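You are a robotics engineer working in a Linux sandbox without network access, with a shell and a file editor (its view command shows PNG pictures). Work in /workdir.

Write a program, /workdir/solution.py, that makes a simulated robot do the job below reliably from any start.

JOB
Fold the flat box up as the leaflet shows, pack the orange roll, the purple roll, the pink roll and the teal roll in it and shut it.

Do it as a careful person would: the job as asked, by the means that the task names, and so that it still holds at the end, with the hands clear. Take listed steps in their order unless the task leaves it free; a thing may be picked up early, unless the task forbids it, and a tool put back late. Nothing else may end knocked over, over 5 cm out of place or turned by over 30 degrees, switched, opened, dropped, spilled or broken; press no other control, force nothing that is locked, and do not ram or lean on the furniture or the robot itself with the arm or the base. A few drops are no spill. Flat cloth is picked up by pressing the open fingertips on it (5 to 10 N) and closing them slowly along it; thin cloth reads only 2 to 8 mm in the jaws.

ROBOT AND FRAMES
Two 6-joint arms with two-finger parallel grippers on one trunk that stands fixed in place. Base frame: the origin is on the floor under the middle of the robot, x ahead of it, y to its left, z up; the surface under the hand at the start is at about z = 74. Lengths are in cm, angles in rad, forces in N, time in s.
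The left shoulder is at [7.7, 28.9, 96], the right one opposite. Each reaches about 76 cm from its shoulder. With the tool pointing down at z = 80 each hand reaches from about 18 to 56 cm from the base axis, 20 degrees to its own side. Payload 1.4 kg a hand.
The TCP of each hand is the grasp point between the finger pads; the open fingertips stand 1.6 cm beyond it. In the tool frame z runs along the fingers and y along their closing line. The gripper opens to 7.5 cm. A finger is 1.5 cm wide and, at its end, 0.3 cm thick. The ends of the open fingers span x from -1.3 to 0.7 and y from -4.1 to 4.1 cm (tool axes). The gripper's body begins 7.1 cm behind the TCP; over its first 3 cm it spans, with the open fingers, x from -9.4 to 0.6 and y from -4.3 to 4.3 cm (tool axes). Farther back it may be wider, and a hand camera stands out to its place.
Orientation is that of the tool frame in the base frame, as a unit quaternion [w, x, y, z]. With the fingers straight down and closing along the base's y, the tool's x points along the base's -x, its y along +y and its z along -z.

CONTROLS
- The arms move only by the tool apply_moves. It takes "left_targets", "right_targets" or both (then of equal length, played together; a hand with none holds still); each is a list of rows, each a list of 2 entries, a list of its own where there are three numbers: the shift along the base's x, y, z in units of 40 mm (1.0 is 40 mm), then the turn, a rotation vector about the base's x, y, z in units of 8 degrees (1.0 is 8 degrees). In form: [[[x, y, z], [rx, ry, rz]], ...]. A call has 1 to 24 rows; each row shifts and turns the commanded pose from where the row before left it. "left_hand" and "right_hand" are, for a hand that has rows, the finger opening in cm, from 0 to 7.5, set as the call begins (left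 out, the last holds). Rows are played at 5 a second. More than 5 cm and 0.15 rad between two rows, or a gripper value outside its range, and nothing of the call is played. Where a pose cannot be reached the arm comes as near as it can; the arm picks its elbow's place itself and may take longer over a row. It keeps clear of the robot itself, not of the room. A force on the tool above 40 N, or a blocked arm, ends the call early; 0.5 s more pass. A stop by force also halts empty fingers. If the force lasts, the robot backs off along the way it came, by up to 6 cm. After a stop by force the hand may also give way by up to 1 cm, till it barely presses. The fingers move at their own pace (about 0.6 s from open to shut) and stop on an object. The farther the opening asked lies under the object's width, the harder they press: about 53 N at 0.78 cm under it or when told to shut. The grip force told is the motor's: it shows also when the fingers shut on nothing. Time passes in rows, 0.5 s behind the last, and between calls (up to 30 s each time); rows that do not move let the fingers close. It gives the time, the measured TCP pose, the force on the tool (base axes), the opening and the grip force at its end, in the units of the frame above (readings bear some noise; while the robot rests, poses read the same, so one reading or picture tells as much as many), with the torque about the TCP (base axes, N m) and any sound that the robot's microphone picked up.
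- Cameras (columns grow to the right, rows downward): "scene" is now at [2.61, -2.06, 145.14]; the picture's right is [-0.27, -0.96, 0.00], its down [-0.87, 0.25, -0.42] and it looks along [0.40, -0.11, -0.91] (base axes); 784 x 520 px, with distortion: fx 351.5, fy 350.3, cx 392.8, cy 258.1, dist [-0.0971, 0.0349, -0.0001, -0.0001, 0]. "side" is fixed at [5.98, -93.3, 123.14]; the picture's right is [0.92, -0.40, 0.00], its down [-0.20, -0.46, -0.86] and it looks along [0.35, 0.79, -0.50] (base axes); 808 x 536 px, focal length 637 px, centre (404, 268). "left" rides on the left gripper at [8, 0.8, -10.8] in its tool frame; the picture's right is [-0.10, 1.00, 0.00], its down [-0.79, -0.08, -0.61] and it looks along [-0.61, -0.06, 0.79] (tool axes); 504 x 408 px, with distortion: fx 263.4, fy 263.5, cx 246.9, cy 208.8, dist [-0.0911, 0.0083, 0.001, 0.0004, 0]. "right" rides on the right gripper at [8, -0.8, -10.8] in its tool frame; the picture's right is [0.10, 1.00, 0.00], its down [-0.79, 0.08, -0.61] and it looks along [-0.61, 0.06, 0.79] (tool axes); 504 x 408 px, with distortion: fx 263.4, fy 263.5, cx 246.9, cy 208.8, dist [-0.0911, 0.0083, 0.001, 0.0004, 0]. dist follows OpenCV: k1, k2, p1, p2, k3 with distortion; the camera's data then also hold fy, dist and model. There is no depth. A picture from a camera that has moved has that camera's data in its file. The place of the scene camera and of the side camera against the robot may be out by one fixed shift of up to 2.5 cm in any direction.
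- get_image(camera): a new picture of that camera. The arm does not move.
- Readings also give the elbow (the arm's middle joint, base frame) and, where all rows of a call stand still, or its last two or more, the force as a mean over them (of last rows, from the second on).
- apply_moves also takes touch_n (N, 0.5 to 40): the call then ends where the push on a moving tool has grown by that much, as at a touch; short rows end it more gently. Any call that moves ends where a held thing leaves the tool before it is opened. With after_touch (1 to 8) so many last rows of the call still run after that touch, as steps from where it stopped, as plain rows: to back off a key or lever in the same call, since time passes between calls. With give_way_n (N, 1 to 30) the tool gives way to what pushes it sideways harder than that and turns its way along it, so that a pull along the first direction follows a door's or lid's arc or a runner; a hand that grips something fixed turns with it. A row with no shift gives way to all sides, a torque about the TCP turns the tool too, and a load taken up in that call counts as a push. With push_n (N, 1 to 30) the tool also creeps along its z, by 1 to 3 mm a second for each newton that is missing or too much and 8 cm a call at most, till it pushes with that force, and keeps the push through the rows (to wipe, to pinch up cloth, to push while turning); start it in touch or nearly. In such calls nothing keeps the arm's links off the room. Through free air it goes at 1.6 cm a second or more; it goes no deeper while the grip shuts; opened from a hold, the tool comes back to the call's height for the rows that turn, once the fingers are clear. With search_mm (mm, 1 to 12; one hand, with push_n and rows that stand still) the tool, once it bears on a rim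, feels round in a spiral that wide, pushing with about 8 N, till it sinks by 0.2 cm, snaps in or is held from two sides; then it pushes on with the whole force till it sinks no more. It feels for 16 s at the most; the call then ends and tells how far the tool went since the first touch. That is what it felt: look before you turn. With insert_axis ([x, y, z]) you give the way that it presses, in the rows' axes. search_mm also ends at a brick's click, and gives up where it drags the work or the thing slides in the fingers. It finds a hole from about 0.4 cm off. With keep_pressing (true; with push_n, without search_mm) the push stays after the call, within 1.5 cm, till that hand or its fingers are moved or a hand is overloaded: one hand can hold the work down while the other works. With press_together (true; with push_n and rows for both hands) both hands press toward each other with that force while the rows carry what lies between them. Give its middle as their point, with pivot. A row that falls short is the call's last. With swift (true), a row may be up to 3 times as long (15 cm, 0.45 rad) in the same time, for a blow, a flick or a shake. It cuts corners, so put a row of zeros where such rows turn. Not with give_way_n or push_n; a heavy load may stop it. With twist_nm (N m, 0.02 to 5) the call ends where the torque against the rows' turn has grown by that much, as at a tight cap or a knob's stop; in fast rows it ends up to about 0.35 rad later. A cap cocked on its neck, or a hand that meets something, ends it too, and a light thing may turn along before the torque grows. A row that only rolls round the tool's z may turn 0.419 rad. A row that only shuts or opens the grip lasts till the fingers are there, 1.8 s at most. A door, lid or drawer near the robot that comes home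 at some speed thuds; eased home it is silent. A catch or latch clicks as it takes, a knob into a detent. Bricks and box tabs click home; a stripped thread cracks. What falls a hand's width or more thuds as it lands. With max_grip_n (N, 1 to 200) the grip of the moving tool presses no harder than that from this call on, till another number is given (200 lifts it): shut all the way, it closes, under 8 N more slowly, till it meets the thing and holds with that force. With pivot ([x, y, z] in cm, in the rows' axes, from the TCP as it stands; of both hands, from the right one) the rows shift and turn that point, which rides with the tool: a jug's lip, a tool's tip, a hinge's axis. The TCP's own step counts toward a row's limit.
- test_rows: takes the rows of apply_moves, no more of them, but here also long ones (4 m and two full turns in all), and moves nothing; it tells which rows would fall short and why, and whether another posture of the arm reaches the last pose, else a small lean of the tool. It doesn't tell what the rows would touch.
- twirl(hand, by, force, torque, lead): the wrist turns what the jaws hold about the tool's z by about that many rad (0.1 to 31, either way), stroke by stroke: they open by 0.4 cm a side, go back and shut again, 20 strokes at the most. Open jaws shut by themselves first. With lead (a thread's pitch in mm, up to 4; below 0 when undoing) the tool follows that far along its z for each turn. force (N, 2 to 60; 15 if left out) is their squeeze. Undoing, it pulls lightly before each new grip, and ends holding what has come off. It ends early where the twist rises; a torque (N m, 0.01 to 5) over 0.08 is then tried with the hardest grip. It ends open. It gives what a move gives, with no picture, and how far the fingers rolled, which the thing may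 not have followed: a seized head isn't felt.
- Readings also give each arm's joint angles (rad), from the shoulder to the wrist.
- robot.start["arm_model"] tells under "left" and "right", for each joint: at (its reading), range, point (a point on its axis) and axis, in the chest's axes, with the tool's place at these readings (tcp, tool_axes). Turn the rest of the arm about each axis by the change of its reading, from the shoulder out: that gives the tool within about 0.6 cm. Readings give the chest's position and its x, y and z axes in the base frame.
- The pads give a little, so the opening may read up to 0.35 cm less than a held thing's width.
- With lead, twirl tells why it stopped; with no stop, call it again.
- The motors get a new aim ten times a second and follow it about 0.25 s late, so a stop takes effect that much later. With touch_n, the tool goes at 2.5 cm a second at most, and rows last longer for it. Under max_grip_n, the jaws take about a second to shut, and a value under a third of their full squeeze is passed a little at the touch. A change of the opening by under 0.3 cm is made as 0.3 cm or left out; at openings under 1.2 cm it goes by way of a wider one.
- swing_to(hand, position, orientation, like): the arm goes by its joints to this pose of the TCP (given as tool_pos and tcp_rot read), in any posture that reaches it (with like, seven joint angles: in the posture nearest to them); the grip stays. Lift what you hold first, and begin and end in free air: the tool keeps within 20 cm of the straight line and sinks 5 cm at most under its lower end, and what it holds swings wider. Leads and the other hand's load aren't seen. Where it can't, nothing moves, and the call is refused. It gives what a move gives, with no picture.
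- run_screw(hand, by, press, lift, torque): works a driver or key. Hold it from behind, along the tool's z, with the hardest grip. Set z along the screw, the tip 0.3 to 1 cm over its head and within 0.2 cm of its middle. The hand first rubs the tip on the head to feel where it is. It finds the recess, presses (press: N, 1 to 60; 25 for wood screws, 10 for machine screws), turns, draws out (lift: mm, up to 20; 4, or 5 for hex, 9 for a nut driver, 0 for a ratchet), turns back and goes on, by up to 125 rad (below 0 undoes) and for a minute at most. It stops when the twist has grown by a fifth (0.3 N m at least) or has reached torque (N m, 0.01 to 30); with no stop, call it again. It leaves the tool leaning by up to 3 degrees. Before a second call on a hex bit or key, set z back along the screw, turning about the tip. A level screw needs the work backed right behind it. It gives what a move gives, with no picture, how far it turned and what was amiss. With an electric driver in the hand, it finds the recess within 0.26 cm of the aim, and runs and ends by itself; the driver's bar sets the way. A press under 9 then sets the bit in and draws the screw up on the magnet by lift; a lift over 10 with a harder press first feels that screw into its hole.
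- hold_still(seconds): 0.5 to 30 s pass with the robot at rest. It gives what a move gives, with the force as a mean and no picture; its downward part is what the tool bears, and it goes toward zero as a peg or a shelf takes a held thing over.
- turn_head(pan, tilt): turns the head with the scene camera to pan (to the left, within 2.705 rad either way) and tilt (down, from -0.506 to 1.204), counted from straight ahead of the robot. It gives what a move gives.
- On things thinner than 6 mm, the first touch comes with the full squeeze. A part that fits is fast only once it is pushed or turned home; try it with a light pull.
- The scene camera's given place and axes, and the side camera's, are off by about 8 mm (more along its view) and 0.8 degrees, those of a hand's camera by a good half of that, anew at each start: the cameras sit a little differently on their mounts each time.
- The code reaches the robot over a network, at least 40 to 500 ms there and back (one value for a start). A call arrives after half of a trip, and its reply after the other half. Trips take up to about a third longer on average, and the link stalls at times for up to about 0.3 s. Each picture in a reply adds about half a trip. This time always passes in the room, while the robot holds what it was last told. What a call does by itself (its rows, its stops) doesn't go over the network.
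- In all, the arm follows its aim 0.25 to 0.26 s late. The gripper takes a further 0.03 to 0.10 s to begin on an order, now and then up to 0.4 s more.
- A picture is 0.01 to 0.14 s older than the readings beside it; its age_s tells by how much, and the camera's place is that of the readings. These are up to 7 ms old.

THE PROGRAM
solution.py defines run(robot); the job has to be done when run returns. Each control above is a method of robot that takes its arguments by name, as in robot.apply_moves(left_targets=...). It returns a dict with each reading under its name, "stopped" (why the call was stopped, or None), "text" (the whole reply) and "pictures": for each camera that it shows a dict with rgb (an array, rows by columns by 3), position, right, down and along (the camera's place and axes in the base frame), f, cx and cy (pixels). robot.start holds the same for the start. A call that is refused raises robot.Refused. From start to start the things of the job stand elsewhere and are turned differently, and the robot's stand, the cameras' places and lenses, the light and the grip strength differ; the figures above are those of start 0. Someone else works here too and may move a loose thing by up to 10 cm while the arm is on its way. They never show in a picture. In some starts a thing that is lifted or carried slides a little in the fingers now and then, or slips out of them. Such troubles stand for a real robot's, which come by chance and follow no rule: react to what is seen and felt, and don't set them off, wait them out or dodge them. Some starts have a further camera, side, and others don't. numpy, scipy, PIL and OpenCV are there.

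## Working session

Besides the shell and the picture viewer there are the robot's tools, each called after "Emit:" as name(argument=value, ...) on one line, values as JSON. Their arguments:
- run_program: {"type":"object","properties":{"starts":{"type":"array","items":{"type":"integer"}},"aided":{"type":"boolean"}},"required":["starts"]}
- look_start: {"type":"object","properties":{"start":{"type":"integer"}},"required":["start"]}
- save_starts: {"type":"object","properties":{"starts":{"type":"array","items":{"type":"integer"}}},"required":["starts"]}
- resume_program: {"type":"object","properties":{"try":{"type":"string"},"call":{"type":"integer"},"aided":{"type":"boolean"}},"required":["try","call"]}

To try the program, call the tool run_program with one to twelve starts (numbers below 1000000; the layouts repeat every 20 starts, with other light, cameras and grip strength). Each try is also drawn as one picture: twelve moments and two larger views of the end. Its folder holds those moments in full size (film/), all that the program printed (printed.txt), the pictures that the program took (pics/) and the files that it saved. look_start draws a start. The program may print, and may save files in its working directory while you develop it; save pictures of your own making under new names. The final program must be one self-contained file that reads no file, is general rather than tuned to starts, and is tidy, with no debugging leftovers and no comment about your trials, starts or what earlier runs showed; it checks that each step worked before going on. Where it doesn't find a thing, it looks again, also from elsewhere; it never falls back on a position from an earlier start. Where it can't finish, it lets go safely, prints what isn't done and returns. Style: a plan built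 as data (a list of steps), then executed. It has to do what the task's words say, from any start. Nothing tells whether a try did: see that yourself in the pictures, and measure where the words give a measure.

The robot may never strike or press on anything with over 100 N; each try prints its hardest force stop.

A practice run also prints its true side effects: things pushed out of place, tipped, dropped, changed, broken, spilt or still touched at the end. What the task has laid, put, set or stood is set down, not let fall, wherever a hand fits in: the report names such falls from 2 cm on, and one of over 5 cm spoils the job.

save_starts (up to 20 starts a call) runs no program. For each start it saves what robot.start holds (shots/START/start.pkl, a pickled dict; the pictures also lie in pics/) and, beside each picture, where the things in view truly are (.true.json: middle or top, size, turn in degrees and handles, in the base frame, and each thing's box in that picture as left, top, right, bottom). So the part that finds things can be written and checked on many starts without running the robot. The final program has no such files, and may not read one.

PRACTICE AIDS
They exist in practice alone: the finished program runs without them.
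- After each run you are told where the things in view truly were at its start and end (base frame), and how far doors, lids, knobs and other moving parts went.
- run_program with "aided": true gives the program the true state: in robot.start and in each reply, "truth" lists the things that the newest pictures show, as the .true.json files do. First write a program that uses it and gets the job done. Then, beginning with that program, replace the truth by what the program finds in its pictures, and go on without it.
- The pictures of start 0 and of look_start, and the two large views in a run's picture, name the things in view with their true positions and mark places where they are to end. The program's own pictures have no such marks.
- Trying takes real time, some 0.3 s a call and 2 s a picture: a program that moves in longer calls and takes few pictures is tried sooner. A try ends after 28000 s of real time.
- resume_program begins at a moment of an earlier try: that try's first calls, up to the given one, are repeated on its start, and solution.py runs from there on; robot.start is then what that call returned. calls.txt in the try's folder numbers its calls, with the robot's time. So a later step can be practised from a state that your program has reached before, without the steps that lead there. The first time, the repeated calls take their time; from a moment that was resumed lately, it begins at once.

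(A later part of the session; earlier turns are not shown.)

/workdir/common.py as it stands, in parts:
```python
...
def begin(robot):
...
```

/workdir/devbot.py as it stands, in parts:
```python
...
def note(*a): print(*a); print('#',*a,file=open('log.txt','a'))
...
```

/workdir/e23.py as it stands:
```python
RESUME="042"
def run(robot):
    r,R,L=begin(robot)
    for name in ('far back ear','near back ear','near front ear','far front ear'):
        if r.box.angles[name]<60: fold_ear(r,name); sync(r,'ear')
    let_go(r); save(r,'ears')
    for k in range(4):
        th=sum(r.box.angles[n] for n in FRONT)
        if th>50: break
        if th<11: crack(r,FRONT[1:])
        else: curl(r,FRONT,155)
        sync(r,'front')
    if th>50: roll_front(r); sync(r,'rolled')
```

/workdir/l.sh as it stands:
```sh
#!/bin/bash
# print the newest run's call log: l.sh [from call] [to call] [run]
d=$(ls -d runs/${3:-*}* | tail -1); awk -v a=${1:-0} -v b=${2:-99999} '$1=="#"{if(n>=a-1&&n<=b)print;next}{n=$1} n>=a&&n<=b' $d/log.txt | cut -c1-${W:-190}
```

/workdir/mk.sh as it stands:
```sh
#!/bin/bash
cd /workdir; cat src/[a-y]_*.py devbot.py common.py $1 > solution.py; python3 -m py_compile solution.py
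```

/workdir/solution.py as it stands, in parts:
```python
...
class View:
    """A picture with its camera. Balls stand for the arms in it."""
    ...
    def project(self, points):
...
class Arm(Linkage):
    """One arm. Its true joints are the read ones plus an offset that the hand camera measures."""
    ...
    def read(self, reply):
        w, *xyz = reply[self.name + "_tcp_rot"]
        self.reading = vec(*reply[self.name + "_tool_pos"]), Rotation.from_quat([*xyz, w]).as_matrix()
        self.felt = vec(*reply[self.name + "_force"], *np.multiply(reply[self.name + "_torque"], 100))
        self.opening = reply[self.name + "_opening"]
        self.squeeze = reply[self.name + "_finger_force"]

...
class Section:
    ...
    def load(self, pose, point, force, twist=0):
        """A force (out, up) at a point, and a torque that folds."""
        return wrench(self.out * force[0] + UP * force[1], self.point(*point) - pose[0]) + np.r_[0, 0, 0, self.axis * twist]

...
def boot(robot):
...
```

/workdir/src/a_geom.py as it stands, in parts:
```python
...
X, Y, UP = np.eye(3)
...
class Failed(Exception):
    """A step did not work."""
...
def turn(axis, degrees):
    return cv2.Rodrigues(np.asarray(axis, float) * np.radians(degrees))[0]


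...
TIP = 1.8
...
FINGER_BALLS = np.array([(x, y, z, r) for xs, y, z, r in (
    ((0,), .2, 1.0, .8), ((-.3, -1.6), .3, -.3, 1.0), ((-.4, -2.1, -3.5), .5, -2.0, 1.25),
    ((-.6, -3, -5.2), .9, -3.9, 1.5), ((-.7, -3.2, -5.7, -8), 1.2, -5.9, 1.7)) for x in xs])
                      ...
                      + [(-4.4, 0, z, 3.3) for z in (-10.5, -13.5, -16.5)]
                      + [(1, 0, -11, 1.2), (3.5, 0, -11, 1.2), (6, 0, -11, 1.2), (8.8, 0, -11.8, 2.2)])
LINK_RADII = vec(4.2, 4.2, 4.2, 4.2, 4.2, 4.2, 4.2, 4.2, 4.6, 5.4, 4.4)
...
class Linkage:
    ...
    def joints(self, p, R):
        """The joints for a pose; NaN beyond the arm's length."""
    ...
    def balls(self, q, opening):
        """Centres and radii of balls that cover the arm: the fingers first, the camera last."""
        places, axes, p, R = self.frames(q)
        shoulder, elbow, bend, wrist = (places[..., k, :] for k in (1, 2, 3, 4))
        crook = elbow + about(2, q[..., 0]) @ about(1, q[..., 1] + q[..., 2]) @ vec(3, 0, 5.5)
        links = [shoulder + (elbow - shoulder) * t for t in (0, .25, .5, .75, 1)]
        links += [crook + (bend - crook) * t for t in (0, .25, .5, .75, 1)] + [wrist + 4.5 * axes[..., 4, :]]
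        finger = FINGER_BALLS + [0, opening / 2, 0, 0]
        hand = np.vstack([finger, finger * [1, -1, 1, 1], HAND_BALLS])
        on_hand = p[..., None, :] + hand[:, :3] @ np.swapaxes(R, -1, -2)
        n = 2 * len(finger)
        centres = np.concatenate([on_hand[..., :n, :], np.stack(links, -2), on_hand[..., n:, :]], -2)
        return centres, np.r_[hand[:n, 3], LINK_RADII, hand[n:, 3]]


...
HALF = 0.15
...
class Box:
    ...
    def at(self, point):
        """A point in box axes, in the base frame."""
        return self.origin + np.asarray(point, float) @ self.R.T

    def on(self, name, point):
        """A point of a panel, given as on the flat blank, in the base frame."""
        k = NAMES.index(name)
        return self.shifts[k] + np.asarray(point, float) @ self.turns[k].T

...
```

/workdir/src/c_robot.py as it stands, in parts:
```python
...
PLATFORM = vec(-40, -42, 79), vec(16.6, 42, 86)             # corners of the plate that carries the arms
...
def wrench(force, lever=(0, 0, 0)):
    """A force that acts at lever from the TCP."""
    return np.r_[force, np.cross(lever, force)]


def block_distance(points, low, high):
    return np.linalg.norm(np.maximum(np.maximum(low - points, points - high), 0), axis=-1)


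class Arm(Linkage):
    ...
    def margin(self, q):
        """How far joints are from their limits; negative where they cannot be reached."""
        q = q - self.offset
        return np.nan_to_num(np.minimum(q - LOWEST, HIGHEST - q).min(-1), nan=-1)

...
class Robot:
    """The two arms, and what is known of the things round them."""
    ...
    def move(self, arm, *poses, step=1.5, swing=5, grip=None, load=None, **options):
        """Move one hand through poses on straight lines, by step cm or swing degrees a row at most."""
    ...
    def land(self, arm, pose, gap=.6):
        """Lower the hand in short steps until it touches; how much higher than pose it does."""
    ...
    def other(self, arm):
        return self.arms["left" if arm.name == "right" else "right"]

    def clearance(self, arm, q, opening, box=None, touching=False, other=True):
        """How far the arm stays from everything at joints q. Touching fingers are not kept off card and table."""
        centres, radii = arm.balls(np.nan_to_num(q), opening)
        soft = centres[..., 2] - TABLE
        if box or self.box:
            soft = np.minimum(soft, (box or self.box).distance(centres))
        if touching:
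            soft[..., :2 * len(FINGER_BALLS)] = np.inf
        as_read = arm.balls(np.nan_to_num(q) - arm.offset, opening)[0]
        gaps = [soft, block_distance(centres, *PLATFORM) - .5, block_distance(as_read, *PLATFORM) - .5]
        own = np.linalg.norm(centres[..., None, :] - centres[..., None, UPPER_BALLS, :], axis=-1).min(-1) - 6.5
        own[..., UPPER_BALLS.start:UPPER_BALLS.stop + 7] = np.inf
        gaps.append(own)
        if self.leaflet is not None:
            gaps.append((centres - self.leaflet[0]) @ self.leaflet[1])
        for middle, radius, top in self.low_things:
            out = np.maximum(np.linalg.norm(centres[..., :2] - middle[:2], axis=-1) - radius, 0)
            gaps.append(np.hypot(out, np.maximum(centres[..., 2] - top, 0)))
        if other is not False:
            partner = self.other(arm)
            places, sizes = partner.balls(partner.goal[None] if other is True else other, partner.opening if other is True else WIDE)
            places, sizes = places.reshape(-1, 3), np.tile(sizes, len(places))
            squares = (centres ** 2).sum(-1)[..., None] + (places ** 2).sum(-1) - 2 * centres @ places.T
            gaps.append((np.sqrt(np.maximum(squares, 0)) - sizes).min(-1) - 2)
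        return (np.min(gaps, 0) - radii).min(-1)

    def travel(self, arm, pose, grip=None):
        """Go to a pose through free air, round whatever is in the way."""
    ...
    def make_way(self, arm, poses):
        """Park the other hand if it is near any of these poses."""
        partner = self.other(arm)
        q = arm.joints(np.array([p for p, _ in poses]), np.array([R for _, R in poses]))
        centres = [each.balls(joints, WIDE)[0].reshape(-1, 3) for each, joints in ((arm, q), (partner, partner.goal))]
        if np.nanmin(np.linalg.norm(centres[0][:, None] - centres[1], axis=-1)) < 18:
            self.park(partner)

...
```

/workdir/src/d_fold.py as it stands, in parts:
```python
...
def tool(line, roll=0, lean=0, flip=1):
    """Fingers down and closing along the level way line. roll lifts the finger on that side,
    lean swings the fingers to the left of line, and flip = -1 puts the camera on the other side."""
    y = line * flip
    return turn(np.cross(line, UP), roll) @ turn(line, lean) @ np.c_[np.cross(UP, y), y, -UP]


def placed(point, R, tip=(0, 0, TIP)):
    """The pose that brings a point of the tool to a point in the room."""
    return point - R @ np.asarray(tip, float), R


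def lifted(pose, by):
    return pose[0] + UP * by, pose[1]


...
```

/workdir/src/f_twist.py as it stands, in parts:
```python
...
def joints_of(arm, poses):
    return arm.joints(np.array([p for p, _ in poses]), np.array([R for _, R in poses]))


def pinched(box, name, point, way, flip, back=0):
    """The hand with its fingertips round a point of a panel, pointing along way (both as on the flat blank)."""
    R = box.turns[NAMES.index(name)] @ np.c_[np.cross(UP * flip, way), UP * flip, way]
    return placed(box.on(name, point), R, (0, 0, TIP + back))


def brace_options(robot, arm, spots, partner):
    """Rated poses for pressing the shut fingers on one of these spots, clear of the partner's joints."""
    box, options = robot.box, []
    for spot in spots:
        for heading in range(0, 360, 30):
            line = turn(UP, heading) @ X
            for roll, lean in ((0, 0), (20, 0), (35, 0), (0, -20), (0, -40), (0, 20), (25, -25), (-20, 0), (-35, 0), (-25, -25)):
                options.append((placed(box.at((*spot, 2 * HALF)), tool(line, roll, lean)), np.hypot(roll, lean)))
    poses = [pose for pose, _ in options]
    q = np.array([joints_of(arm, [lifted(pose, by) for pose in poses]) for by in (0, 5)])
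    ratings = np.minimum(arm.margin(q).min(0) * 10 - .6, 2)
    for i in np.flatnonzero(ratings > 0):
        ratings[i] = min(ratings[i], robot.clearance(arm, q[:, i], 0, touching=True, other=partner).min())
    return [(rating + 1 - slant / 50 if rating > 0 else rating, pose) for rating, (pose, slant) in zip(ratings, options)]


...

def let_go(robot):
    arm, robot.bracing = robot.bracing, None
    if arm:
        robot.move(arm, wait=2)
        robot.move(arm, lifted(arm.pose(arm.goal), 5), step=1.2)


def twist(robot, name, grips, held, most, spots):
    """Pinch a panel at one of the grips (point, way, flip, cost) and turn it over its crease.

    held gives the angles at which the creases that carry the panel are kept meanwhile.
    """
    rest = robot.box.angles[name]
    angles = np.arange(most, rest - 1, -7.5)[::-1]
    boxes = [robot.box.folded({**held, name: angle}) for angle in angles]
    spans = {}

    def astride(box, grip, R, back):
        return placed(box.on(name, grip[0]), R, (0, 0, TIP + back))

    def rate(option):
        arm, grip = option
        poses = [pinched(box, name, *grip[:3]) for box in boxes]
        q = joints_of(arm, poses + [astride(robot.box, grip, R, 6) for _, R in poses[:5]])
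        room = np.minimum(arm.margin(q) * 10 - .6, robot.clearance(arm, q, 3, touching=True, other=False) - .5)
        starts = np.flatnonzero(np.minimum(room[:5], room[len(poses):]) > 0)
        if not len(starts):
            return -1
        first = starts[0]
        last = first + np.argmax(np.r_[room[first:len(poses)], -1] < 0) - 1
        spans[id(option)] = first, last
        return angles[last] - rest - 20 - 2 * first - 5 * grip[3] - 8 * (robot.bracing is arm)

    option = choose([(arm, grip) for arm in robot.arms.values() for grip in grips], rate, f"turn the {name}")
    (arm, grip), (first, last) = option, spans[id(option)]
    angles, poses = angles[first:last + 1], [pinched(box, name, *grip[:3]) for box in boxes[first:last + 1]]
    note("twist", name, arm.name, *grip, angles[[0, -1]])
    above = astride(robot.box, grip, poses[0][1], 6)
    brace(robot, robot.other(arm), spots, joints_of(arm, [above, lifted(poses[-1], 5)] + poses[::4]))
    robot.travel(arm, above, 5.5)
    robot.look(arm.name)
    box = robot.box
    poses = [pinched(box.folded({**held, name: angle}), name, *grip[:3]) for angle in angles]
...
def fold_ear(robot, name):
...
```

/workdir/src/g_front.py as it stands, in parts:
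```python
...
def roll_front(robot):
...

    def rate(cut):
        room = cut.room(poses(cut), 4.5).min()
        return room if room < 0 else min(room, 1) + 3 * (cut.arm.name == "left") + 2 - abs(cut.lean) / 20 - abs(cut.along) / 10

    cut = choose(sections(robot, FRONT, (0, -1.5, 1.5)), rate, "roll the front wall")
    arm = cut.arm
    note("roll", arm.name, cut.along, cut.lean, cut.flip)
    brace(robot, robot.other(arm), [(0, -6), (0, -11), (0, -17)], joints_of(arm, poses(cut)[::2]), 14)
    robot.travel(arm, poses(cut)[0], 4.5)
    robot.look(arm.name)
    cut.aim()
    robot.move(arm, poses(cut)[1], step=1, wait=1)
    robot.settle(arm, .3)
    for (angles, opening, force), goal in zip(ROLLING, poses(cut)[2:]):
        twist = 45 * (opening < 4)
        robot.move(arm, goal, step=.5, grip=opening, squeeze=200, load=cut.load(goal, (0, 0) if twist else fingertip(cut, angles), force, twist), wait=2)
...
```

Emit:
resume_program(try="042_start18", call=127, aided=true)

```text
start 18: the program crashed; ended at 342 s after 53 calls; force stops 0; side effects: roll box inner is still touched; picture: runs/043_start18/film.png
truly, at the start (base frame, cm): flat box middle [39.5, -10.4, 74.1], turned 173.0 degrees; orange roll middle [35.6, 22.7, 75.5], turned -141.0 degrees; flat box inside top [39.4, -10.5, 74.3], turned 173.0 degrees; purple roll middle [35.4, 14.1, 75.5], turned -106.0 degrees; pink roll middle [44.2, 22.6, 75.5], turned -71.0 degrees; teal roll middle [44.0, 14.0, 75.5], turned -36.0 degrees; flat box right side middle [29.4, -9.2, 74.1], turned to 0.0 degrees (shut 90.0, open 0.0); flat box right front ear middle [30.7, 1.5, 74.1], turned to 0.0 degrees (shut 90.0, open 0.0); label roll tray middle [39.8, 18.4, 74.6], turned -91.0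 degrees; flat box right back ear middle [28.2, -19.7, 74.1], turned to 0.0 degrees (shut 90.0, open 0.0); flat box front wall middle [40.7, 0.2, 74.1], turned to -0.0 degrees (shut 90.0, open 0.0); flat box wall top middle [40.9, 2.5, 74.1], turned to 0.0 degrees (shut 90.0, open 0.0); flat box back wall middle [38.2, -20.9, 74.1], turned to -0.0 degrees (shut 90.0, open 0.0); flat box inner wall middle [41.2, 4.7, 74.1], turned to 0.0 degrees (shut 90.0, open 0.0); flat box right lid wing middle [27.9, -30.2, 74.1], turned to 0.0 degrees (shut 90.0, open 0.0); flat box left side middle [49.5, -11.5, 74.1], turned to 0.0 degrees (shut 90.0, open 0.0)
truly, at the end (base frame, cm): flat box middle [34.8, -15.8, 74.2], turned 169.0 degrees; orange roll middle [35.6, 22.7, 75.5], turned -141.0 degrees; flat box inside top [34.8, -16.0, 74.3], turned 169.0 degrees; purple roll middle [35.4, 14.1, 75.5], turned -106.0 degrees; pink roll middle [44.2, 22.6, 75.5], turned -71.0 degrees; teal roll middle [44.0, 14.0, 75.5], turned -36.0 degrees; flat box left front ear middle [45.4, -7.0, 76.1], turned to -1.2 degrees (shut 90.0, open 0.0); flat box inner wall middle [37.7, -1.0, 74.1], turned to 0.3 degrees (shut 90.0, open 0.0); flat box wall top middle [37.3, -3.2, 74.2], turned to 0.5 degrees (shut 90.0, open 0.0); flat box front wall middle [36.9, -5.4, 74.2], turned to -0.9 degrees (shut 90.0, open 0.0); flat box right front ear middle [28.4, -3.7, 76.1], turned to -1.1 degrees (shut 90.0, open 0.0); flat box right side middle [26.4, -14.2, 76.1], turned to 76.0 degrees (shut 90.0, open 0.0); flat box left side middle [43.3, -17.5, 76.1], turned to 75.7 degrees (shut 90.0, open 0.0); flat box right back ear middle [26.8, -23.2, 76.6], turned to 78.8 degrees (shut 90.0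, open 0.0); label roll tray middle [39.8, 18.4, 74.6], turned -91.0 degrees; flat box back wall middle [32.8, -26.3, 74.2], turned to 0.1 degrees (shut 90.0, open 0.0)
truly, parts that move: flat box right side turns from 90 (shut) to 0 (open) degrees: 0 at the start, 0 to 141.2 on the way, 76 at the end; flat box right front ear turns from 90 (shut) to 0 (open) degrees: 0 at the start, -7.7 to 0 on the way, -1.1 at the end; flat box right back ear turns from 90 (shut) to 0 (open) degrees: 0 at the start, -7.8 to 149.8 on the way, 78.8 at the end; flat box front wall turns from 90 (shut) to 0 (open) degrees: -0 at the start, -3.6 to 0.5 on the way, -0.9 at the end; flat box wall top turns from 90 (shut) to 0 (open) degrees: 0 at the start, -0.1 to 0.9 on the way, 0.5 at the end; flat box back wall turns from 90 (shut) to 0 (open) degrees: -0 at the start, -1 to 2.6 on the way, 0.1 at the end; flat box inner wall turns from 90 (shut) to 0 (open) degrees: 0 at the start, 0 to 2.1 on the way, 0.3 at the end; flat box right lid wing turns from 90 (shut) to 0 (open) degrees: 0 at the start, 0 to 0.5 on the way, 0.5 at the end
twist far back ear right [ 10.5 -11.4   0. ] [-1. -0.  0.] 1 1.0 [  0. 150.]
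brace left [-6.  15.   0.3] [ 0.  0. -1.]
KEY 143 taken 
ear fs76/74 ns76/75 fbe78/82 slid [-0.7 -0.5 -3.5]
== ear: call 153
twist near back ear right [-10.2 -10.7   0. ] [ 1. -0.  0.] 1 0.0 [  0. 150.]
ear fs76/75 ns76/74 fbe78/78 nbe79/82 lid0/1 slid [-0.8 -0.5 -3.3]
== ear: call 165
twist near front ear right [-10.2  10.7   0. ] [1. 0. 0.] -1 0.0 [  0. 150.]
brace left [ 6.  15.   0.3] [-0.2 -0.5 -0.8]
KEY 180 right hand out of reach, approached as far as the arm can row 15 (row 15: the arm would meet the other arm; short by 0.5 cm and 0.035 rad)
KEY 180 the right forearm leant on something, up to 6 N 
Traceback (most recent call last):
  File "solution.py", line 1296, in run
    if r.box.angles[name]<60: fold_ear(r,name); sync(r,'ear')
                              ~~~~~~~~^^^^^^^^
  File "solution.py", line 1130, in fold_ear
    twist(robot, name, grips, {PANELS[name][0]: 90}, 150, [(-6 * side, 15), (-5 * side, 4), (-5 * side, -5), (-5 * side, -18)])
    ~~~~~^^^^^^^^^^^^^^^^^^^^^^^^^^^^^^^^^^^^^^^^^^^^^^^^^^^^^^^^^^^^^^^^^^^^^^^^^^^^^^^^^^^^^^^^^^^^^^^^^^^^^^^^^^^^^^^^^^^^^^
  File "solution.py", line 1102, in twist
    robot.travel(arm, above, 5.5)
    ~~~~~~~~~~~~^^^^^^^^^^^^^^^^^
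  File "solution.py", line 719, in travel
    self.play({arm.name: best[1]}, None if grip is None else {arm.name: grip}, wait=2)
    ~~~~~~~~~^^^^^^^^^^^^^^^^^^^^^^^^^^^^^^^^^^^^^^^^^^^^^^^^^^^^^^^^^^^^^^^^^^^^^^^^^
  File "solution.py", line 616, in play
    raise Stopped(trouble)
<run_path>.Stopped: right hand out of reach, approached as far as the arm can: row 15 (row 15: the arm would meet the other arm; short by 0.5 cm and 0.035 rad)
```

```bash
cd /workdir; ./l.sh 128 200 | grep -v land:; ls runs/043*/film | tr '\n' ' '
```

```text
128 travel:719 R24 e8.1,4.6,-2.0 r1,11,31 F2,-1,1 T6,6,6 o7.4g0 | fs76 ns76 ffe-1 nfe-1 fbe-1 nbe-1 B35.4,-15.4,-8.0
129 travel:719 R9 e-0.3,-0.2,0.1 r-1,0,0 F2,-2,2 T6,1,5 o7.4g0 | 
130 travel:719 L24 e0.2,-0.1,0.1 r-1,0,0 F-4,2,0 T2,0,-3 o0.0g41 | 
140 brace:1059 L4 e0.0,-0.1,0.0 r0,0,0 F1,0,6 T3,0,-4 o0.0g41 | 
141 travel:719 R24 e0.0,-3.1,1.8 r1,-2,-11 F-4,-1,0 T6,4,-6 o5.5g0 | 
142 travel:719 R4 e-0.2,0.0,0.1 r0,0,0 F-4,-1,0 T2,1,-5 o5.5g0 | 
144 twist:1106 R5 e-0.1,-0.2,0.0 r0,0,0 F-2,0,1 T3,8,-5 o5.5g0 | 
145 twist:1108 R6 e-0.2,0.0,0.0 r0,0,0 F-1,-1,1 T4,7,-3 o5.5g0 | 
146 twist:1109 R6 e0.1,-0.1,-0.2 r0,-1,0 F3,0,0 T6,5,2 o0.2g59 | fs90 fbe-0 B35.3,-15.5,-9.0
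147 twist:1113 R5 e-0.4,-0.4,0.1 r-1,1,2 F-5,-1,1 T1,-1,5 o0.2g59 | fbe35
148 twist:1113 R5 e-0.6,0.0,0.0 r-1,1,1 F-5,1,1 T-1,2,11 o0.2g59 | fbe73
149 twist:1113 R5 e-0.2,0.2,-0.2 r0,0,2 F3,3,-1 T-6,8,9 o0.2g59 | fbe110
150 twist:1113 R7 e-0.2,0.3,-0.2 r0,0,0 F3,2,-1 T-4,7,8 o0.2g60 | fs89 fbe149
151 twist:1117 R14 e-1.6,-0.3,-0.2 r-1,3,0 F-5,1,0 T-19,8,3 o0.2g59 | fs86 fbe81 fw-2 iw2 bw-1 B35.1,-15.6,-10.0
152 twist:1118 R4 e-1.6,-0.2,-0.2 r-1,3,0 F-2,0,0 T3,0,-2 o3.0g0 | fs76 fbe78 iw0
153 twist:1119 R6 e0.3,0.1,-0.1 r0,-1,0 F0,0,-3 T2,-3,-5 o3.0g0 | 
# ear fs76/74 ns76/75 fbe78/82 slid [-0.7 -0.5 -3.5]
# twist near back ear right [-10.2 -10.7   0. ] [ 1. -0.  0.] 1 0.0 [  0. 150.]
154 travel:719 R18 e0.0,-0.1,-0.1 r0,0,0 F2,1,0 T-1,3,6 o5.5g0 | fw-1
156 twist:1106 R5 e-0.2,-0.2,0.0 r0,0,0 F-1,0,2 T-4,4,-7 o5.5g0 | 
157 twist:1108 R6 e0.0,-0.2,0.0 r0,0,0 F1,0,3 T-4,4,-3 o5.5g0 | 
158 twist:1109 R6 e0.1,-0.1,0.1 r-1,0,0 F-2,2,1 T-4,-6,-3 o0.2g59 | ns89 nbe-0 fw0 B35.2,-15.5,-9.0
159 twist:1113 R6 e0.3,-0.1,0.1 r-1,-1,-2 F-1,1,0 T-15,-2,-9 o0.2g59 | nbe35 bw0
160 twist:1113 R5 e0.5,0.1,0.2 r0,-1,-1 F-2,1,1 T-13,-3,-10 o0.2g59 | nbe73
161 twist:1113 R5 e0.6,0.4,0.3 r0,-2,-1 F-2,1,2 T-23,-6,-13 o0.2g59 | ns88 nbe111 fw-1
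162 twist:1113 R7 e0.7,0.7,0.2 r1,-2,0 F1,5,3 T-38,1,-12 o0.2g59 | nbe150 fw-4 iw2
163 twist:1117 R13 e0.8,0.3,-0.3 r0,-2,0 F3,2,-3 T-12,-11,-1 o0.2g59 | nbe83 fw-2 B34.7,-15.7,-11.0
164 twist:1118 R4 e0.0,-0.1,-0.2 r-1,0,0 F2,0,-2 T5,0,0 o3.0g0 | ns76 nbe79 fw-1 iw0
165 twist:1119 R6 e0.3,0.1,0.0 r0,-1,0 F0,0,-2 T6,-3,-1 o3.0g0 | 
# ear fs76/75 ns76/74 fbe78/78 nbe79/82 lid0/1 slid [-0.8 -0.5 -3.3]
# twist near front ear right [-10.2  10.7   0. ] [1. 0. 0.] -1 0.0 [  0. 150.]
166 let_go:1066 L3 e0.0,-0.3,0.2 r0,0,0 F0,0,-1 T4,-5,1 o0.0g41 | 
167 let_go:1067 L5 e0.0,-0.3,-0.2 r0,0,0 F0,0,-1 T-2,-4,-2 o0.0g40 | 
# brace left [ 6.  15.   0.3] [-0.2 -0.5 -0.8]
168 travel:719 L20 e-1.1,0.4,-1.5 r2,3,0 F1,-1,-1 T6,3,-1 o0.0g41 | 
179 brace:1059 L4 e-0.2,-0.2,-0.1 r-2,1,0 F4,-1,7 T-11,8,4 o0.0g40 | 
180 travel:719 R18 e0.9,-2.2,0.4 r0,0,-9 F-2,-4,0 T0,2,-4 o5.5g0 | 
00_97s.png 01_109s.png 02_123s.png 03_140s.png 04_157s.png 05_176s.png 06_197s.png 07_219s.png 08_246s.png 09_274s.png 10_306s.png 11_342s.png 
```

View /workdir/runs/043_start18/film.png

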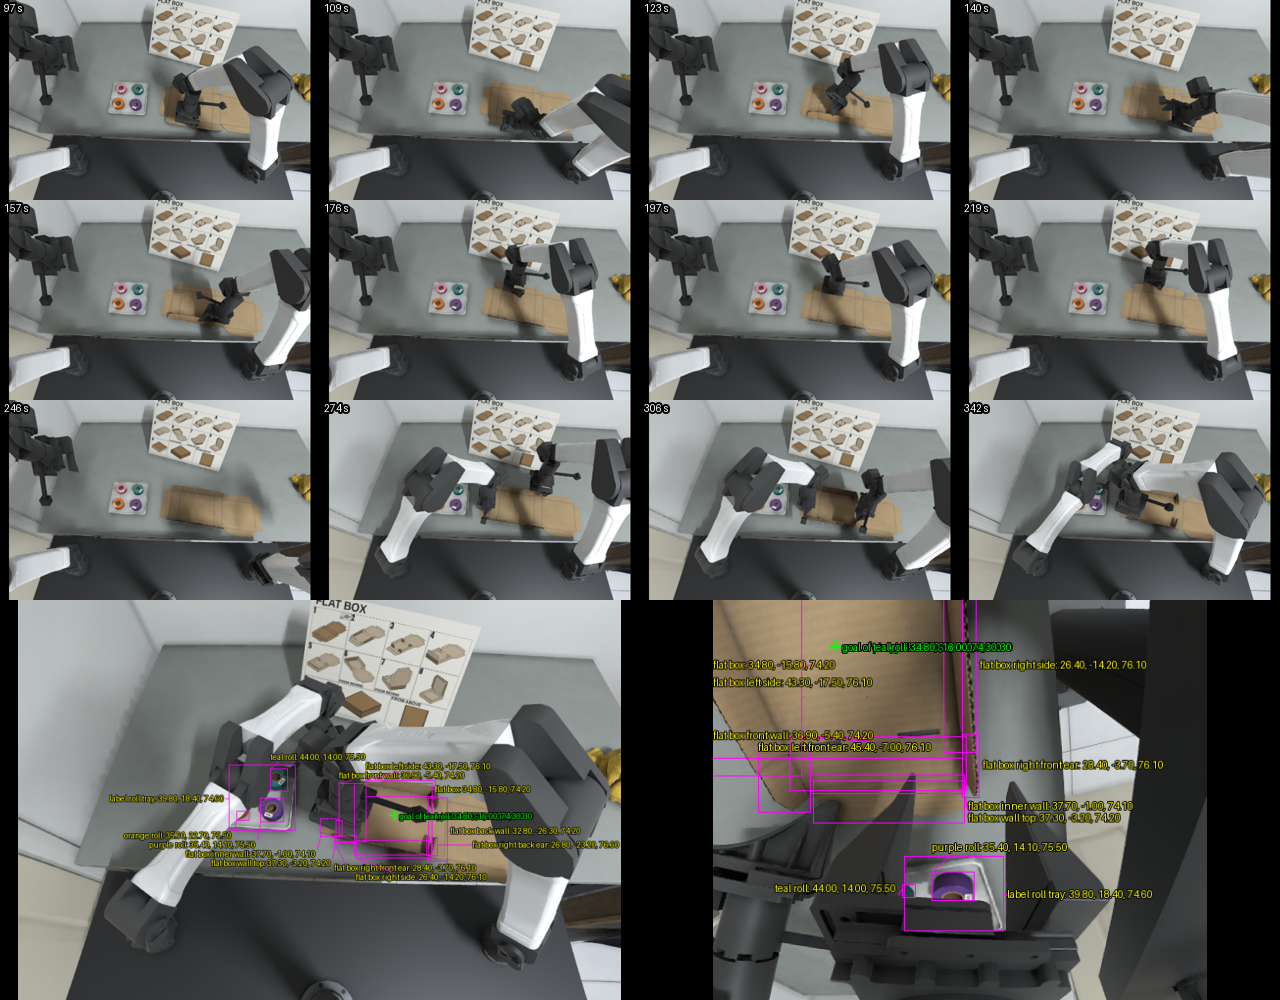

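```bash
cd /workdir; tail -3 runs/043*/calls.txt | cut -c1-400; python3 - <<'E'
import json,glob
f=sorted(glob.glob('runs/043*/pics/*.json'))[-1]; print(f)
E
cat > e24.py <<'E'
RESUME="043"
def run(robot):
    r,R,L=begin(robot)
    play=Robot.play
    def p(self,paths,*a,**k):
        if 'right' in paths and len(paths['right'])>8 and self.bracing:
            c,rad=R.balls(np.array(paths['right']),5.5); d,rd=L.balls(L.goal,0)
            D=np.linalg.norm(c[:,:,None]-d,axis=-1)-rad[:,None]-rd
            for i,x in enumerate(D):
                a_,b_=np.unravel_index(x.argmin(),x.shape); print(i+1,'%.1f'%x.min(),a_,b_,c[i,a_].round(0),d[b_].round(0))
            print(len(FINGER_BALLS)*2); sys.exit()
        return play(self,paths,*a,**k)
    Robot.play=p
    fold_ear(r,'near front ear')
E
./mk.sh e24.py; python3 mock.py 18 165
```

```text
178 336.4 s apply_moves
179 337.9 s apply_moves
180 341.7 s apply_moves
runs/043_start18/pics/191_right.json
twist near front ear right [-10.2  10.7   0. ] [1. 0. 0.] -1 0.0 [  0. 150.]
brace left [ 6.  15.   0.3] [-0.2 -0.5 -0.8]
1 19.0 12 37 [ 37. -19.  91.] [47.  0. 84.]
2 17.4 12 37 [ 37. -18.  91.] [47.  0. 84.]
3 16.0 12 37 [ 37. -16.  91.] [47.  0. 84.]
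4 14.7 12 37 [ 37. -14.  91.] [47.  0. 84.]
5 13.5 12 37 [ 36. -12.  91.] [47.  0. 84.]
6 12.6 12 37 [ 36. -10.  91.] [47.  0. 84.]
7 11.9 12 37 [35. -9. 91.] [47.  0. 84.]
8 11.2 36 34 [ 37. -10. 101.] [48.  7. 99.]
9 9.9 36 34 [ 37.  -8. 101.] [48.  7. 99.]
10 8.6 36 33 [ 37.  -6. 101.] [ 44.  10. 101.]
11 7.3 36 33 [ 36.  -4. 101.] [ 44.  10. 101.]
12 6.1 36 33 [ 35.  -3. 101.] [ 44.  10. 101.]
13 5.1 36 32 [ 35.  -1. 101.] [ 39.  12. 103.]
14 3.8 36 32 [ 34.   1. 101.] [ 39.  12. 103.]
15 2.9 36 32 [ 33.   3. 101.] [ 39.  12. 103.]
16 2.3 36 32 [ 32.   4. 101.] [ 39.  12. 103.]
26
```

View /workdir/runs/043_start18/film/11_342s.png

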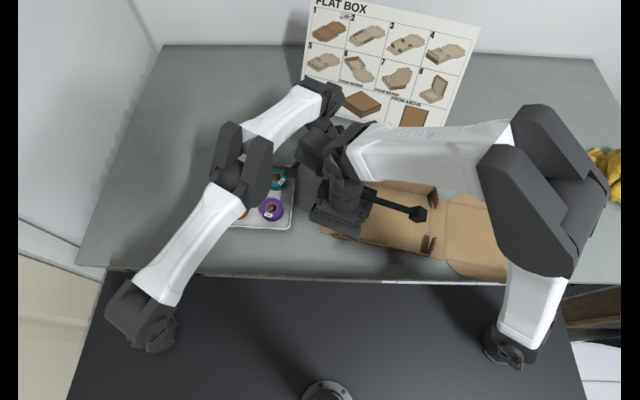

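```bash
cd /workdir; sed -i 's/wrist + 4.5 \* axes/wrist + 6.2 * axes/' src/a_geom.py; cat > e24.py <<'E'
RESUME=""
def run(robot):
    r=boot(robot); v=View(robot.start['pictures']['side']); im=cv2.resize(v.rgb[:,:,::-1],None,fx=1.5,fy=1.5)
    return
E
cat > t15.py <<'E'
import pickle,glob,numpy as np,sys
G={}; exec(open('/workdir/solution.py').read(),G); globals().update(G)
out=[]
for i in range(20):
    st=pickle.load(open(f'shots/{i}/start.pkl','rb'))
    if 'side' not in st['pictures']: continue
    v=View(st['pictures']['side']); a=Arm('right',st); c,rad=a.balls(a.q,7.5); px=v.project(c)
    print(i,px[:,1].min().round(),end='; ')
    out.append((px[26:,1].min(),i,v,c,rad))
out.sort(key=lambda t:-t[0]); ims=[]
for _,i,v,c,rad in out[:2]:
    im=cv2.resize(v.rgb[:,:,::-1],None,fx=1.4,fy=1.4)
    for p,r_,d in zip(v.project(c),rad,(c-v.eye)@v.R[:,2]): cv2.circle(im,tuple(int(x) for x in p*1.4),int(r_/d*v.focal[0]*1.4),(0,255,0),1)
    ims.append(im[:480,:800])
cv2.imwrite('v/m.png',np.vstack(ims))
E
./mk.sh e24.py; python3 t15.py
```

```text
0 -166.0; 1 -17.0; 2 -90.0; 3 -174.0; 4 -10.0; 5 -127.0; 6 -145.0; 7 -146.0; 8 -117.0; 9 -142.0; 10 -121.0; 11 -151.0; 12 -122.0; 13 -160.0; 14 -158.0; 15 -114.0; 16 1.0; 17 -32.0; 18 -164.0; 19 -150.0; 
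```

View /workdir/v/m.png

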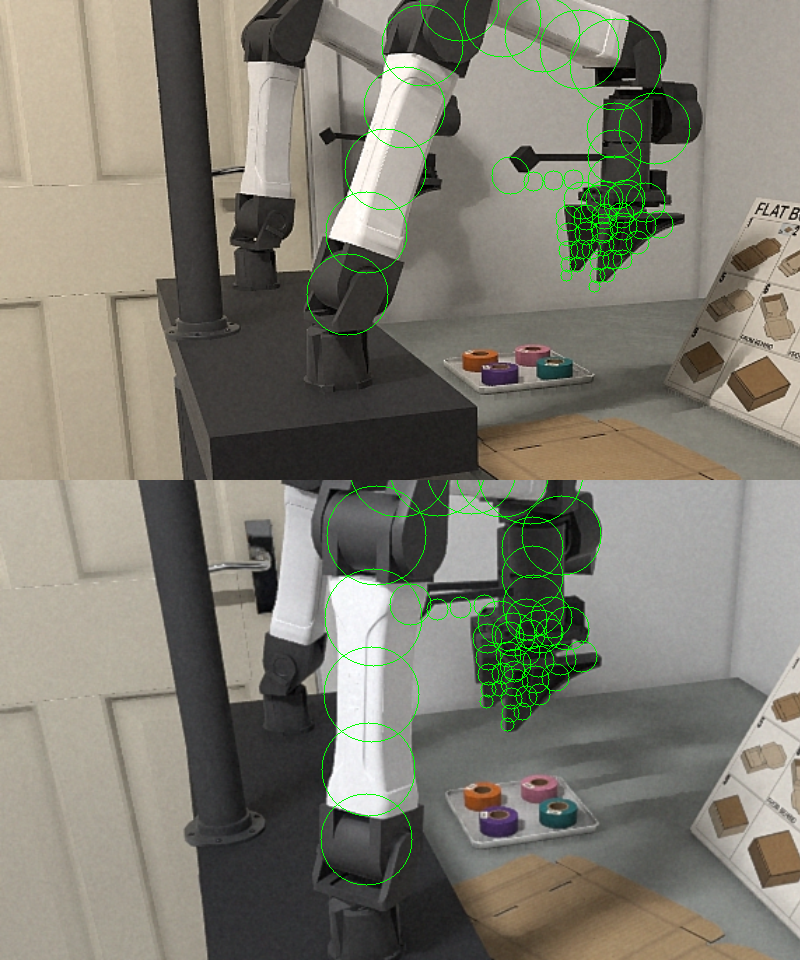

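```bash
cd /workdir; sed -i 's/wrist + 6.2 \* axes/wrist + 6.8 * axes/; s/\[(1, 0, -11, 1.2), (3.5, 0, -11, 1.2), (6, 0, -11, 1.2), (8.8, 0, -11.8, 2.2)\]/[(1, 0, -12.3, 1.5), (3.5, 0, -12.3, 1.5), (6, 0, -12.3, 1.5), (8.6, 0, -12.1, 2.4)]/' src/a_geom.py; sed -i 's/- sizes).min(-1) - 2)/- sizes).min(-1) - 2.7)/' src/c_robot.py
python3 - <<'E'
s=open('/workdir/src/f_twist.py').read()
a=s.index('def brace_options'); b=s.index('def let_go')
s=s[:a]+'''def brace_pose(robot, arm, spots, partner):
    """A pose that presses the shut fingers on one of these spots, clear of the partner's joints; None if there is none."""
    if robot.bracing is arm and robot.clearance(arm, arm.goal, 0, touching=True, other=partner) > 0:
        return arm.pose(arm.goal)
    slants = [(0, 0), (20, 0), (-20, 0), (35, 0), (-35, 0), (0, 20), (0, -20), (0, -40), (25, -25), (-25, -25), (45, 0), (-45, 0)]
    options = [(placed(robot.box.at((*spot, 2 * HALF)), tool(turn(UP, heading) @ X, *slant)), np.hypot(*slant))
               for spot in spots for heading in range(0, 360, 30) for slant in slants]
    q = np.array([joints_of(arm, [lifted(pose, by) for pose, _ in options]) for by in (0, 5)])
    ratings = np.minimum(arm.margin(q).min(0) * 10 - .6, 2)
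    for i in np.flatnonzero(ratings > 0):
        ratings[i] = min(ratings[i], robot.clearance(arm, q[:, i], 0, touching=True, other=partner).min())
    ratings += (ratings > 0) * (1 - np.array([slant for _, slant in options]) / 50)
    return options[ratings.argmax()][0] if ratings.max() > 0 else None


def brace(robot, arm, pose, press=10):
    """Hold the box down with one hand."""
    if pose is None:
        raise Failed("no way to hold the box")
    if robot.bracing is arm and np.allclose(pose[0], arm.pose(arm.goal)[0]):
        return
    let_go(robot)
    note("brace", arm.name, ((pose[0] + TIP * pose[1][:, 2] - robot.box.origin) @ robot.box.R).round(1), (pose[1][:, 2] @ robot.box.R).round(1))
    robot.make_way(arm, [pose, lifted(pose, 6)])
    robot.travel(arm, lifted(pose, 5), 0)
    pose = lifted(pose, robot.land(arm, pose))
    robot.move(arm, pose, load=wrench(-UP * press, TIP * pose[1][:, 2]), wait=3)
    robot.bracing = arm


'''+s[b:]
a=s.index('    spans = {}'); b=s.index('    robot.travel(arm, above, 5.5)')
s=s[:a]+'''
    def astride(box, grip, R, back):
        return placed(box.on(name, grip[0]), R, (0, 0, TIP + back))

    def span(arm, grip):
        poses = [pinched(box, name, *grip[:3]) for box in boxes]
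        q = joints_of(arm, poses + [astride(robot.box, grip, R, 6) for _, R in poses[:5]])
        room = np.minimum(arm.margin(q) * 10 - .6, robot.clearance(arm, q, 3, touching=True, other=False) - .5)
        for first in np.flatnonzero(np.minimum(room[:5], room[len(poses):]) > 0)[:1]:
            end = first + np.argmax(np.r_[room[first:len(poses)], -1] < 0)
            if angles[end - 1] > 13 + rest / .6 + 15:
                rating = angles[end - 1] - 2 * first - 5 * grip[3] - 8 * (robot.bracing is arm)
                yield rating, arm, grip, angles[first:end], poses[first:end]

    options = [option for arm in robot.arms.values() for grip in grips for option in span(arm, grip)]
    for _, arm, grip, angles, poses in sorted(options, key=lambda option: -option[0])[:8]:
        above = astride(robot.box, grip, poses[0][1], 6)
        hold = brace_pose(robot, robot.other(arm), spots, joints_of(arm, [above, lifted(poses[-1], 5)] + poses[::4]))
        if hold is not None:
            break
    else:
        raise Failed(f"no way to turn the {name}")
    note("twist", name, arm.name, *grip, angles[[0, -1]])
    brace(robot, robot.other(arm), hold)
'''+s[b:]
s=s.replace("[(-6 * side, 15), (-5 * side, 4), (-5 * side, -5), (-5 * side, -18)]","[(-6 * side, 15), (0, 15), (-5 * side, -5), (-5 * side, -18)]")
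open('/workdir/src/f_twist.py','w').write(s)
s=open('/workdir/src/g_front.py').read()
s=s.replace("brace(robot, robot.other(arm), [(0, -6), (0, -11), (0, -17)], joints_of(arm, poses(cut)[::2]), 14)","holder = robot.other(arm)\n    brace(robot, holder, brace_pose(robot, holder, [(0, -6), (0, -11), (0, -17)], joints_of(arm, poses(cut)[::2])), 14)")
open('/workdir/src/g_front.py','w').write(s)
E
sed -i 's/RESUME="042"/RESUME="043"/' e23.py; ./mk.sh e23.py; time python3 mock.py 18 165
```

```text
twist near front ear left [-10.2  10.7   0. ] [1. 0. 0.] -1 0.0 [ 15. 150.]
brace right [  5.  -18.    0.3] [ 0.  0. -1.]
== ear: call 185
twist far front ear right [10.5 11.4  0. ] [-1.  0.  0.] -1 1.0 [ 15. 150.]
brace left [-6.  15.   0.3] [ 0.4 -0.4 -0.8]
== ear: call 206
== ears: call 208
crack ['wall top', 'inner wall'] right 0 0 1
== front: call 229
crack ['wall top', 'inner wall'] right 0 0 1
== front: call 248
crack ['wall top', 'inner wall'] right 0 0 1
== front: call 267
crack ['wall top', 'inner wall'] right 0 0 1
== front: call 286
real	0m10.706s
user	0m15.483s
sys	0m1.183s
```

Emit:
resume_program(try="043_start18", call=165, aided=true)

```text
start 18: the program crashed; ended at 380 s after 37 calls; force stops 0; side effects: roll box inner is still touched; picture: runs/044_start18/film.png
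truly, at the start (base frame, cm): flat box middle [39.5, -10.4, 74.1], turned 173.0 degrees; orange roll middle [35.6, 22.7, 75.5], turned -141.0 degrees; flat box inside top [39.4, -10.5, 74.3], turned 173.0 degrees; purple roll middle [35.4, 14.1, 75.5], turned -106.0 degrees; pink roll middle [44.2, 22.6, 75.5], turned -71.0 degrees; teal roll middle [44.0, 14.0, 75.5], turned -36.0 degrees; flat box right side middle [29.4, -9.2, 74.1], turned to 0.0 degrees (shut 90.0, open 0.0); flat box right front ear middle [30.7, 1.5, 74.1], turned to 0.0 degrees (shut 90.0, open 0.0); label roll tray middle [39.8, 18.4, 74.6], turned -91.0 degrees; flat box right back ear middle [28.2, -19.7, 74.1], turned to 0.0 degrees (shut 90.0, open 0.0); flat box front wall middle [40.7, 0.2, 74.1], turned to -0.0 degrees (shut 90.0, open 0.0); flat box wall top middle [40.9, 2.5, 74.1], turned to 0.0 degrees (shut 90.0, open 0.0); flat box back wall middle [38.2, -20.9, 74.1], turned to -0.0 degrees (shut 90.0, open 0.0); flat box inner wall middle [41.2, 4.7, 74.1], turned to 0.0 degrees (shut 90.0, open 0.0); flat box right lid wing middle [27.9, -30.2, 74.1], turned to 0.0 degrees (shut 90.0, open 0.0); flat box left side middle [49.5, -11.5, 74.1], turned to 0.0 degrees (shut 90.0, open 0.0)
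truly, at the end (base frame, cm): flat box middle [34.7, -16.0, 74.2], turned 169.0 degrees; orange roll middle [35.6, 22.7, 75.5], turned -141.0 degrees; flat box inside top [34.7, -16.1, 74.3], turned 169.0 degrees; purple roll middle [35.4, 14.1, 75.5], turned -106.0 degrees; pink roll middle [44.2, 22.6, 75.5], turned -71.0 degrees; teal roll middle [44.0, 14.0, 75.5], turned -36.0 degrees; flat box right front ear middle [30.1, -6.2, 76.6], turned to 79.8 degrees (shut 90.0, open 0.0); flat box inner wall middle [37.5, -1.1, 74.1], turned to 0.0 degrees (shut 90.0, open 0.0); flat box wall top middle [37.1, -3.3, 74.1], turned to -0.0 degrees (shut 90.0, open 0.0); flat box front wall middle [36.6, -5.5, 74.2], turned to -0.0 degrees (shut 90.0, open 0.0); flat box lid middle [30.9, -36.4, 74.2], turned to 0.0 degrees (shut 90.0, open 0.0); flat box left lid wing middle [39.9, -38.3, 74.2], turned to 0.3 degrees (shut 90.0, open 0.0); flat box left back ear middle [39.5, -25.8, 76.6], turned to 78.1 degrees (shut 90.0, open 0.0); flat box back wall middle [32.8, -26.4, 74.2], turned to -0.0 degrees (shut 90.0, open 0.0); flat box lid flap middle [29.1, -45.9, 74.2], turned to 0.0 degrees (shut 90.0, open 0.0); flat box right lid wing middle [21.8, -34.9, 74.2], turned to 0.5 degrees (shut 90.0, open 0.0)
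truly, parts that move: flat box right side turns from 90 (shut) to 0 (open) degrees: 0 at the start, 0 to 90.9 on the way, 76.1 at the end; flat box right front ear turns from 90 (shut) to 0 (open) degrees: 0 at the start, -1.1 to 151.1 on the way, 79.8 at the end; flat box right back ear turns from 90 (shut) to 0 (open) degrees: 0 at the start, -1.2 to 149.8 on the way, 78.8 at the end; flat box front wall turns from 90 (shut) to 0 (open) degrees: -0 at the start, -3.6 to 0.1 on the way, -0 at the end; flat box wall top turns from 90 (shut) to 0 (open) degrees: 0 at the start, -0.1 to 0.9 on the way, -0 at the end; flat box back wall turns from 90 (shut) to 0 (open) degrees: -0 at the start, -1 to 0.7 on the way, -0 at the end; flat box inner wall turns from 90 (shut) to 0 (open) degrees: 0 at the start, 0 to 2.1 on the way, 0 at the end; flat box right lid wing turns from 90 (shut) to 0 (open) degrees: 0 at the start, 0 to 0.5 on the way, 0.5 at the end
twist near front ear left [-10.2  10.7   0. ] [1. 0. 0.] -1 0.0 [ 15. 150.]
brace right [  5.  -18.    0.3] [ 0.  0. -1.]
KEY 179 taken 
ear fs76/75 ns76/73 nfe80/82 fbe78/78 nbe79/79 slid [-0.3 -0.5 -0.9]
== ear: call 189
twist far front ear right [10.5 11.4  0. ] [-1.  0.  0.] -1 1.0 [ 15. 150.]
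brace left [-6.  15.   0.3] [ 0.4 -0.4 -0.8]
KEY 202 left hand out of reach, approached as far as the arm can row 3 (row 3: the arm would meet the robot's body; short by 0.6 cm and 0.017 rad)
Traceback (most recent call last):
  File "solution.py", line 1297, in run
    if r.box.angles[name]<60: fold_ear(r,name); sync(r,'ear')
                              ~~~~~~~~^^^^^^^^
  File "solution.py", line 1130, in fold_ear
    twist(robot, name, grips, {PANELS[name][0]: 90}, 150, [(-6 * side, 15), (0, 15), (-5 * side, -5), (-5 * side, -18)])
    ~~~~~^^^^^^^^^^^^^^^^^^^^^^^^^^^^^^^^^^^^^^^^^^^^^^^^^^^^^^^^^^^^^^^^^^^^^^^^^^^^^^^^^^^^^^^^^^^^^^^^^^^^^^^^^^^^^^^
  File "solution.py", line 1101, in twist
    brace(robot, robot.other(arm), hold)
    ~~~~~^^^^^^^^^^^^^^^^^^^^^^^^^^^^^^^
  File "solution.py", line 1059, in brace
    robot.move(arm, pose, load=wrench(-UP * press, TIP * pose[1][:, 2]), wait=3)
    ~~~~~~~~~~^^^^^^^^^^^^^^^^^^^^^^^^^^^^^^^^^^^^^^^^^^^^^^^^^^^^^^^^^^^^^^^^^^
  File "solution.py", line 627, in move
    return self.play({arm.name: path}, None if grip is None else {arm.name: grip},
           ~~~~~~~~~^^^^^^^^^^^^^^^^^^^^^^^^^^^^^^^^^^^^^^^^^^^^^^^^^^^^^^^^^^^^^^
  File "solution.py", line 616, in play
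    raise Stopped(trouble)
<run_path>.Stopped: left hand out of reach, approached as far as the arm can: row 3 (row 3: the arm would meet the robot's body; short by 0.6 cm and 0.017 rad)
```

```bash
cd /workdir; cat > e24.py <<'E'
RESUME="044"
def run(robot):
    r,R,L=begin(robot)
    tr=Robot.travel
    def t(self,arm,*a,**k):
        if self.bracing is L:
            for nm,q in (('goal',L.goal),('told',L.joints(*L.told))):
                c,rad=L.balls(q,0); d=block_distance(c,*PLATFORM)-rad; i=d.argmin(); print(nm,i,c[i].round(1),d[i],np.degrees(q).round(),L.pose(q)[0])
            sys.exit()
        return tr(self,arm,*a,**k)
    Robot.travel=t
    fold_ear(r,'far front ear')
E
./mk.sh e24.py; python3 mock.py 18 189; ./l.sh 190 202 | tail -4
```

```text
twist far front ear right [10.5 11.4  0. ] [-1.  0.  0.] -1 1.0 [ 15. 150.]
brace left [-6.  15.   0.3] [ 0.4 -0.4 -0.8]
goal 41 [21.   3.2 81.5] 2.00774470220628 [-55.  28.  54. -27.  -3.  94.] [30.78  1.11 76.07]
told 41 [17.2  6.5 79.8] -1.8037806577681592 [-56.  29.  57. -20.  -9.  96.] [25.58  4.29 72.49]
199 land:653 L2 e-0.2,0.0,0.2 r0,0,0 F0,1,3 T3,4,6 o0.0g45 | 
200 land:653 L2 e0.1,-0.3,0.4 r-1,-1,0 F0,1,4 T2,8,0 o0.0g45 |  B34.7,-16.0,-11.0
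201 land:653 L2 e0.2,-0.4,0.6 r-1,-1,0 F-2,2,6 T0,5,0 o0.0g45 | 
202 brace:1059 L4 e0.1,-0.5,0.1 r-1,-1,-1 F2,-2,3 T-6,-6,6 o0.0g45 | 
```

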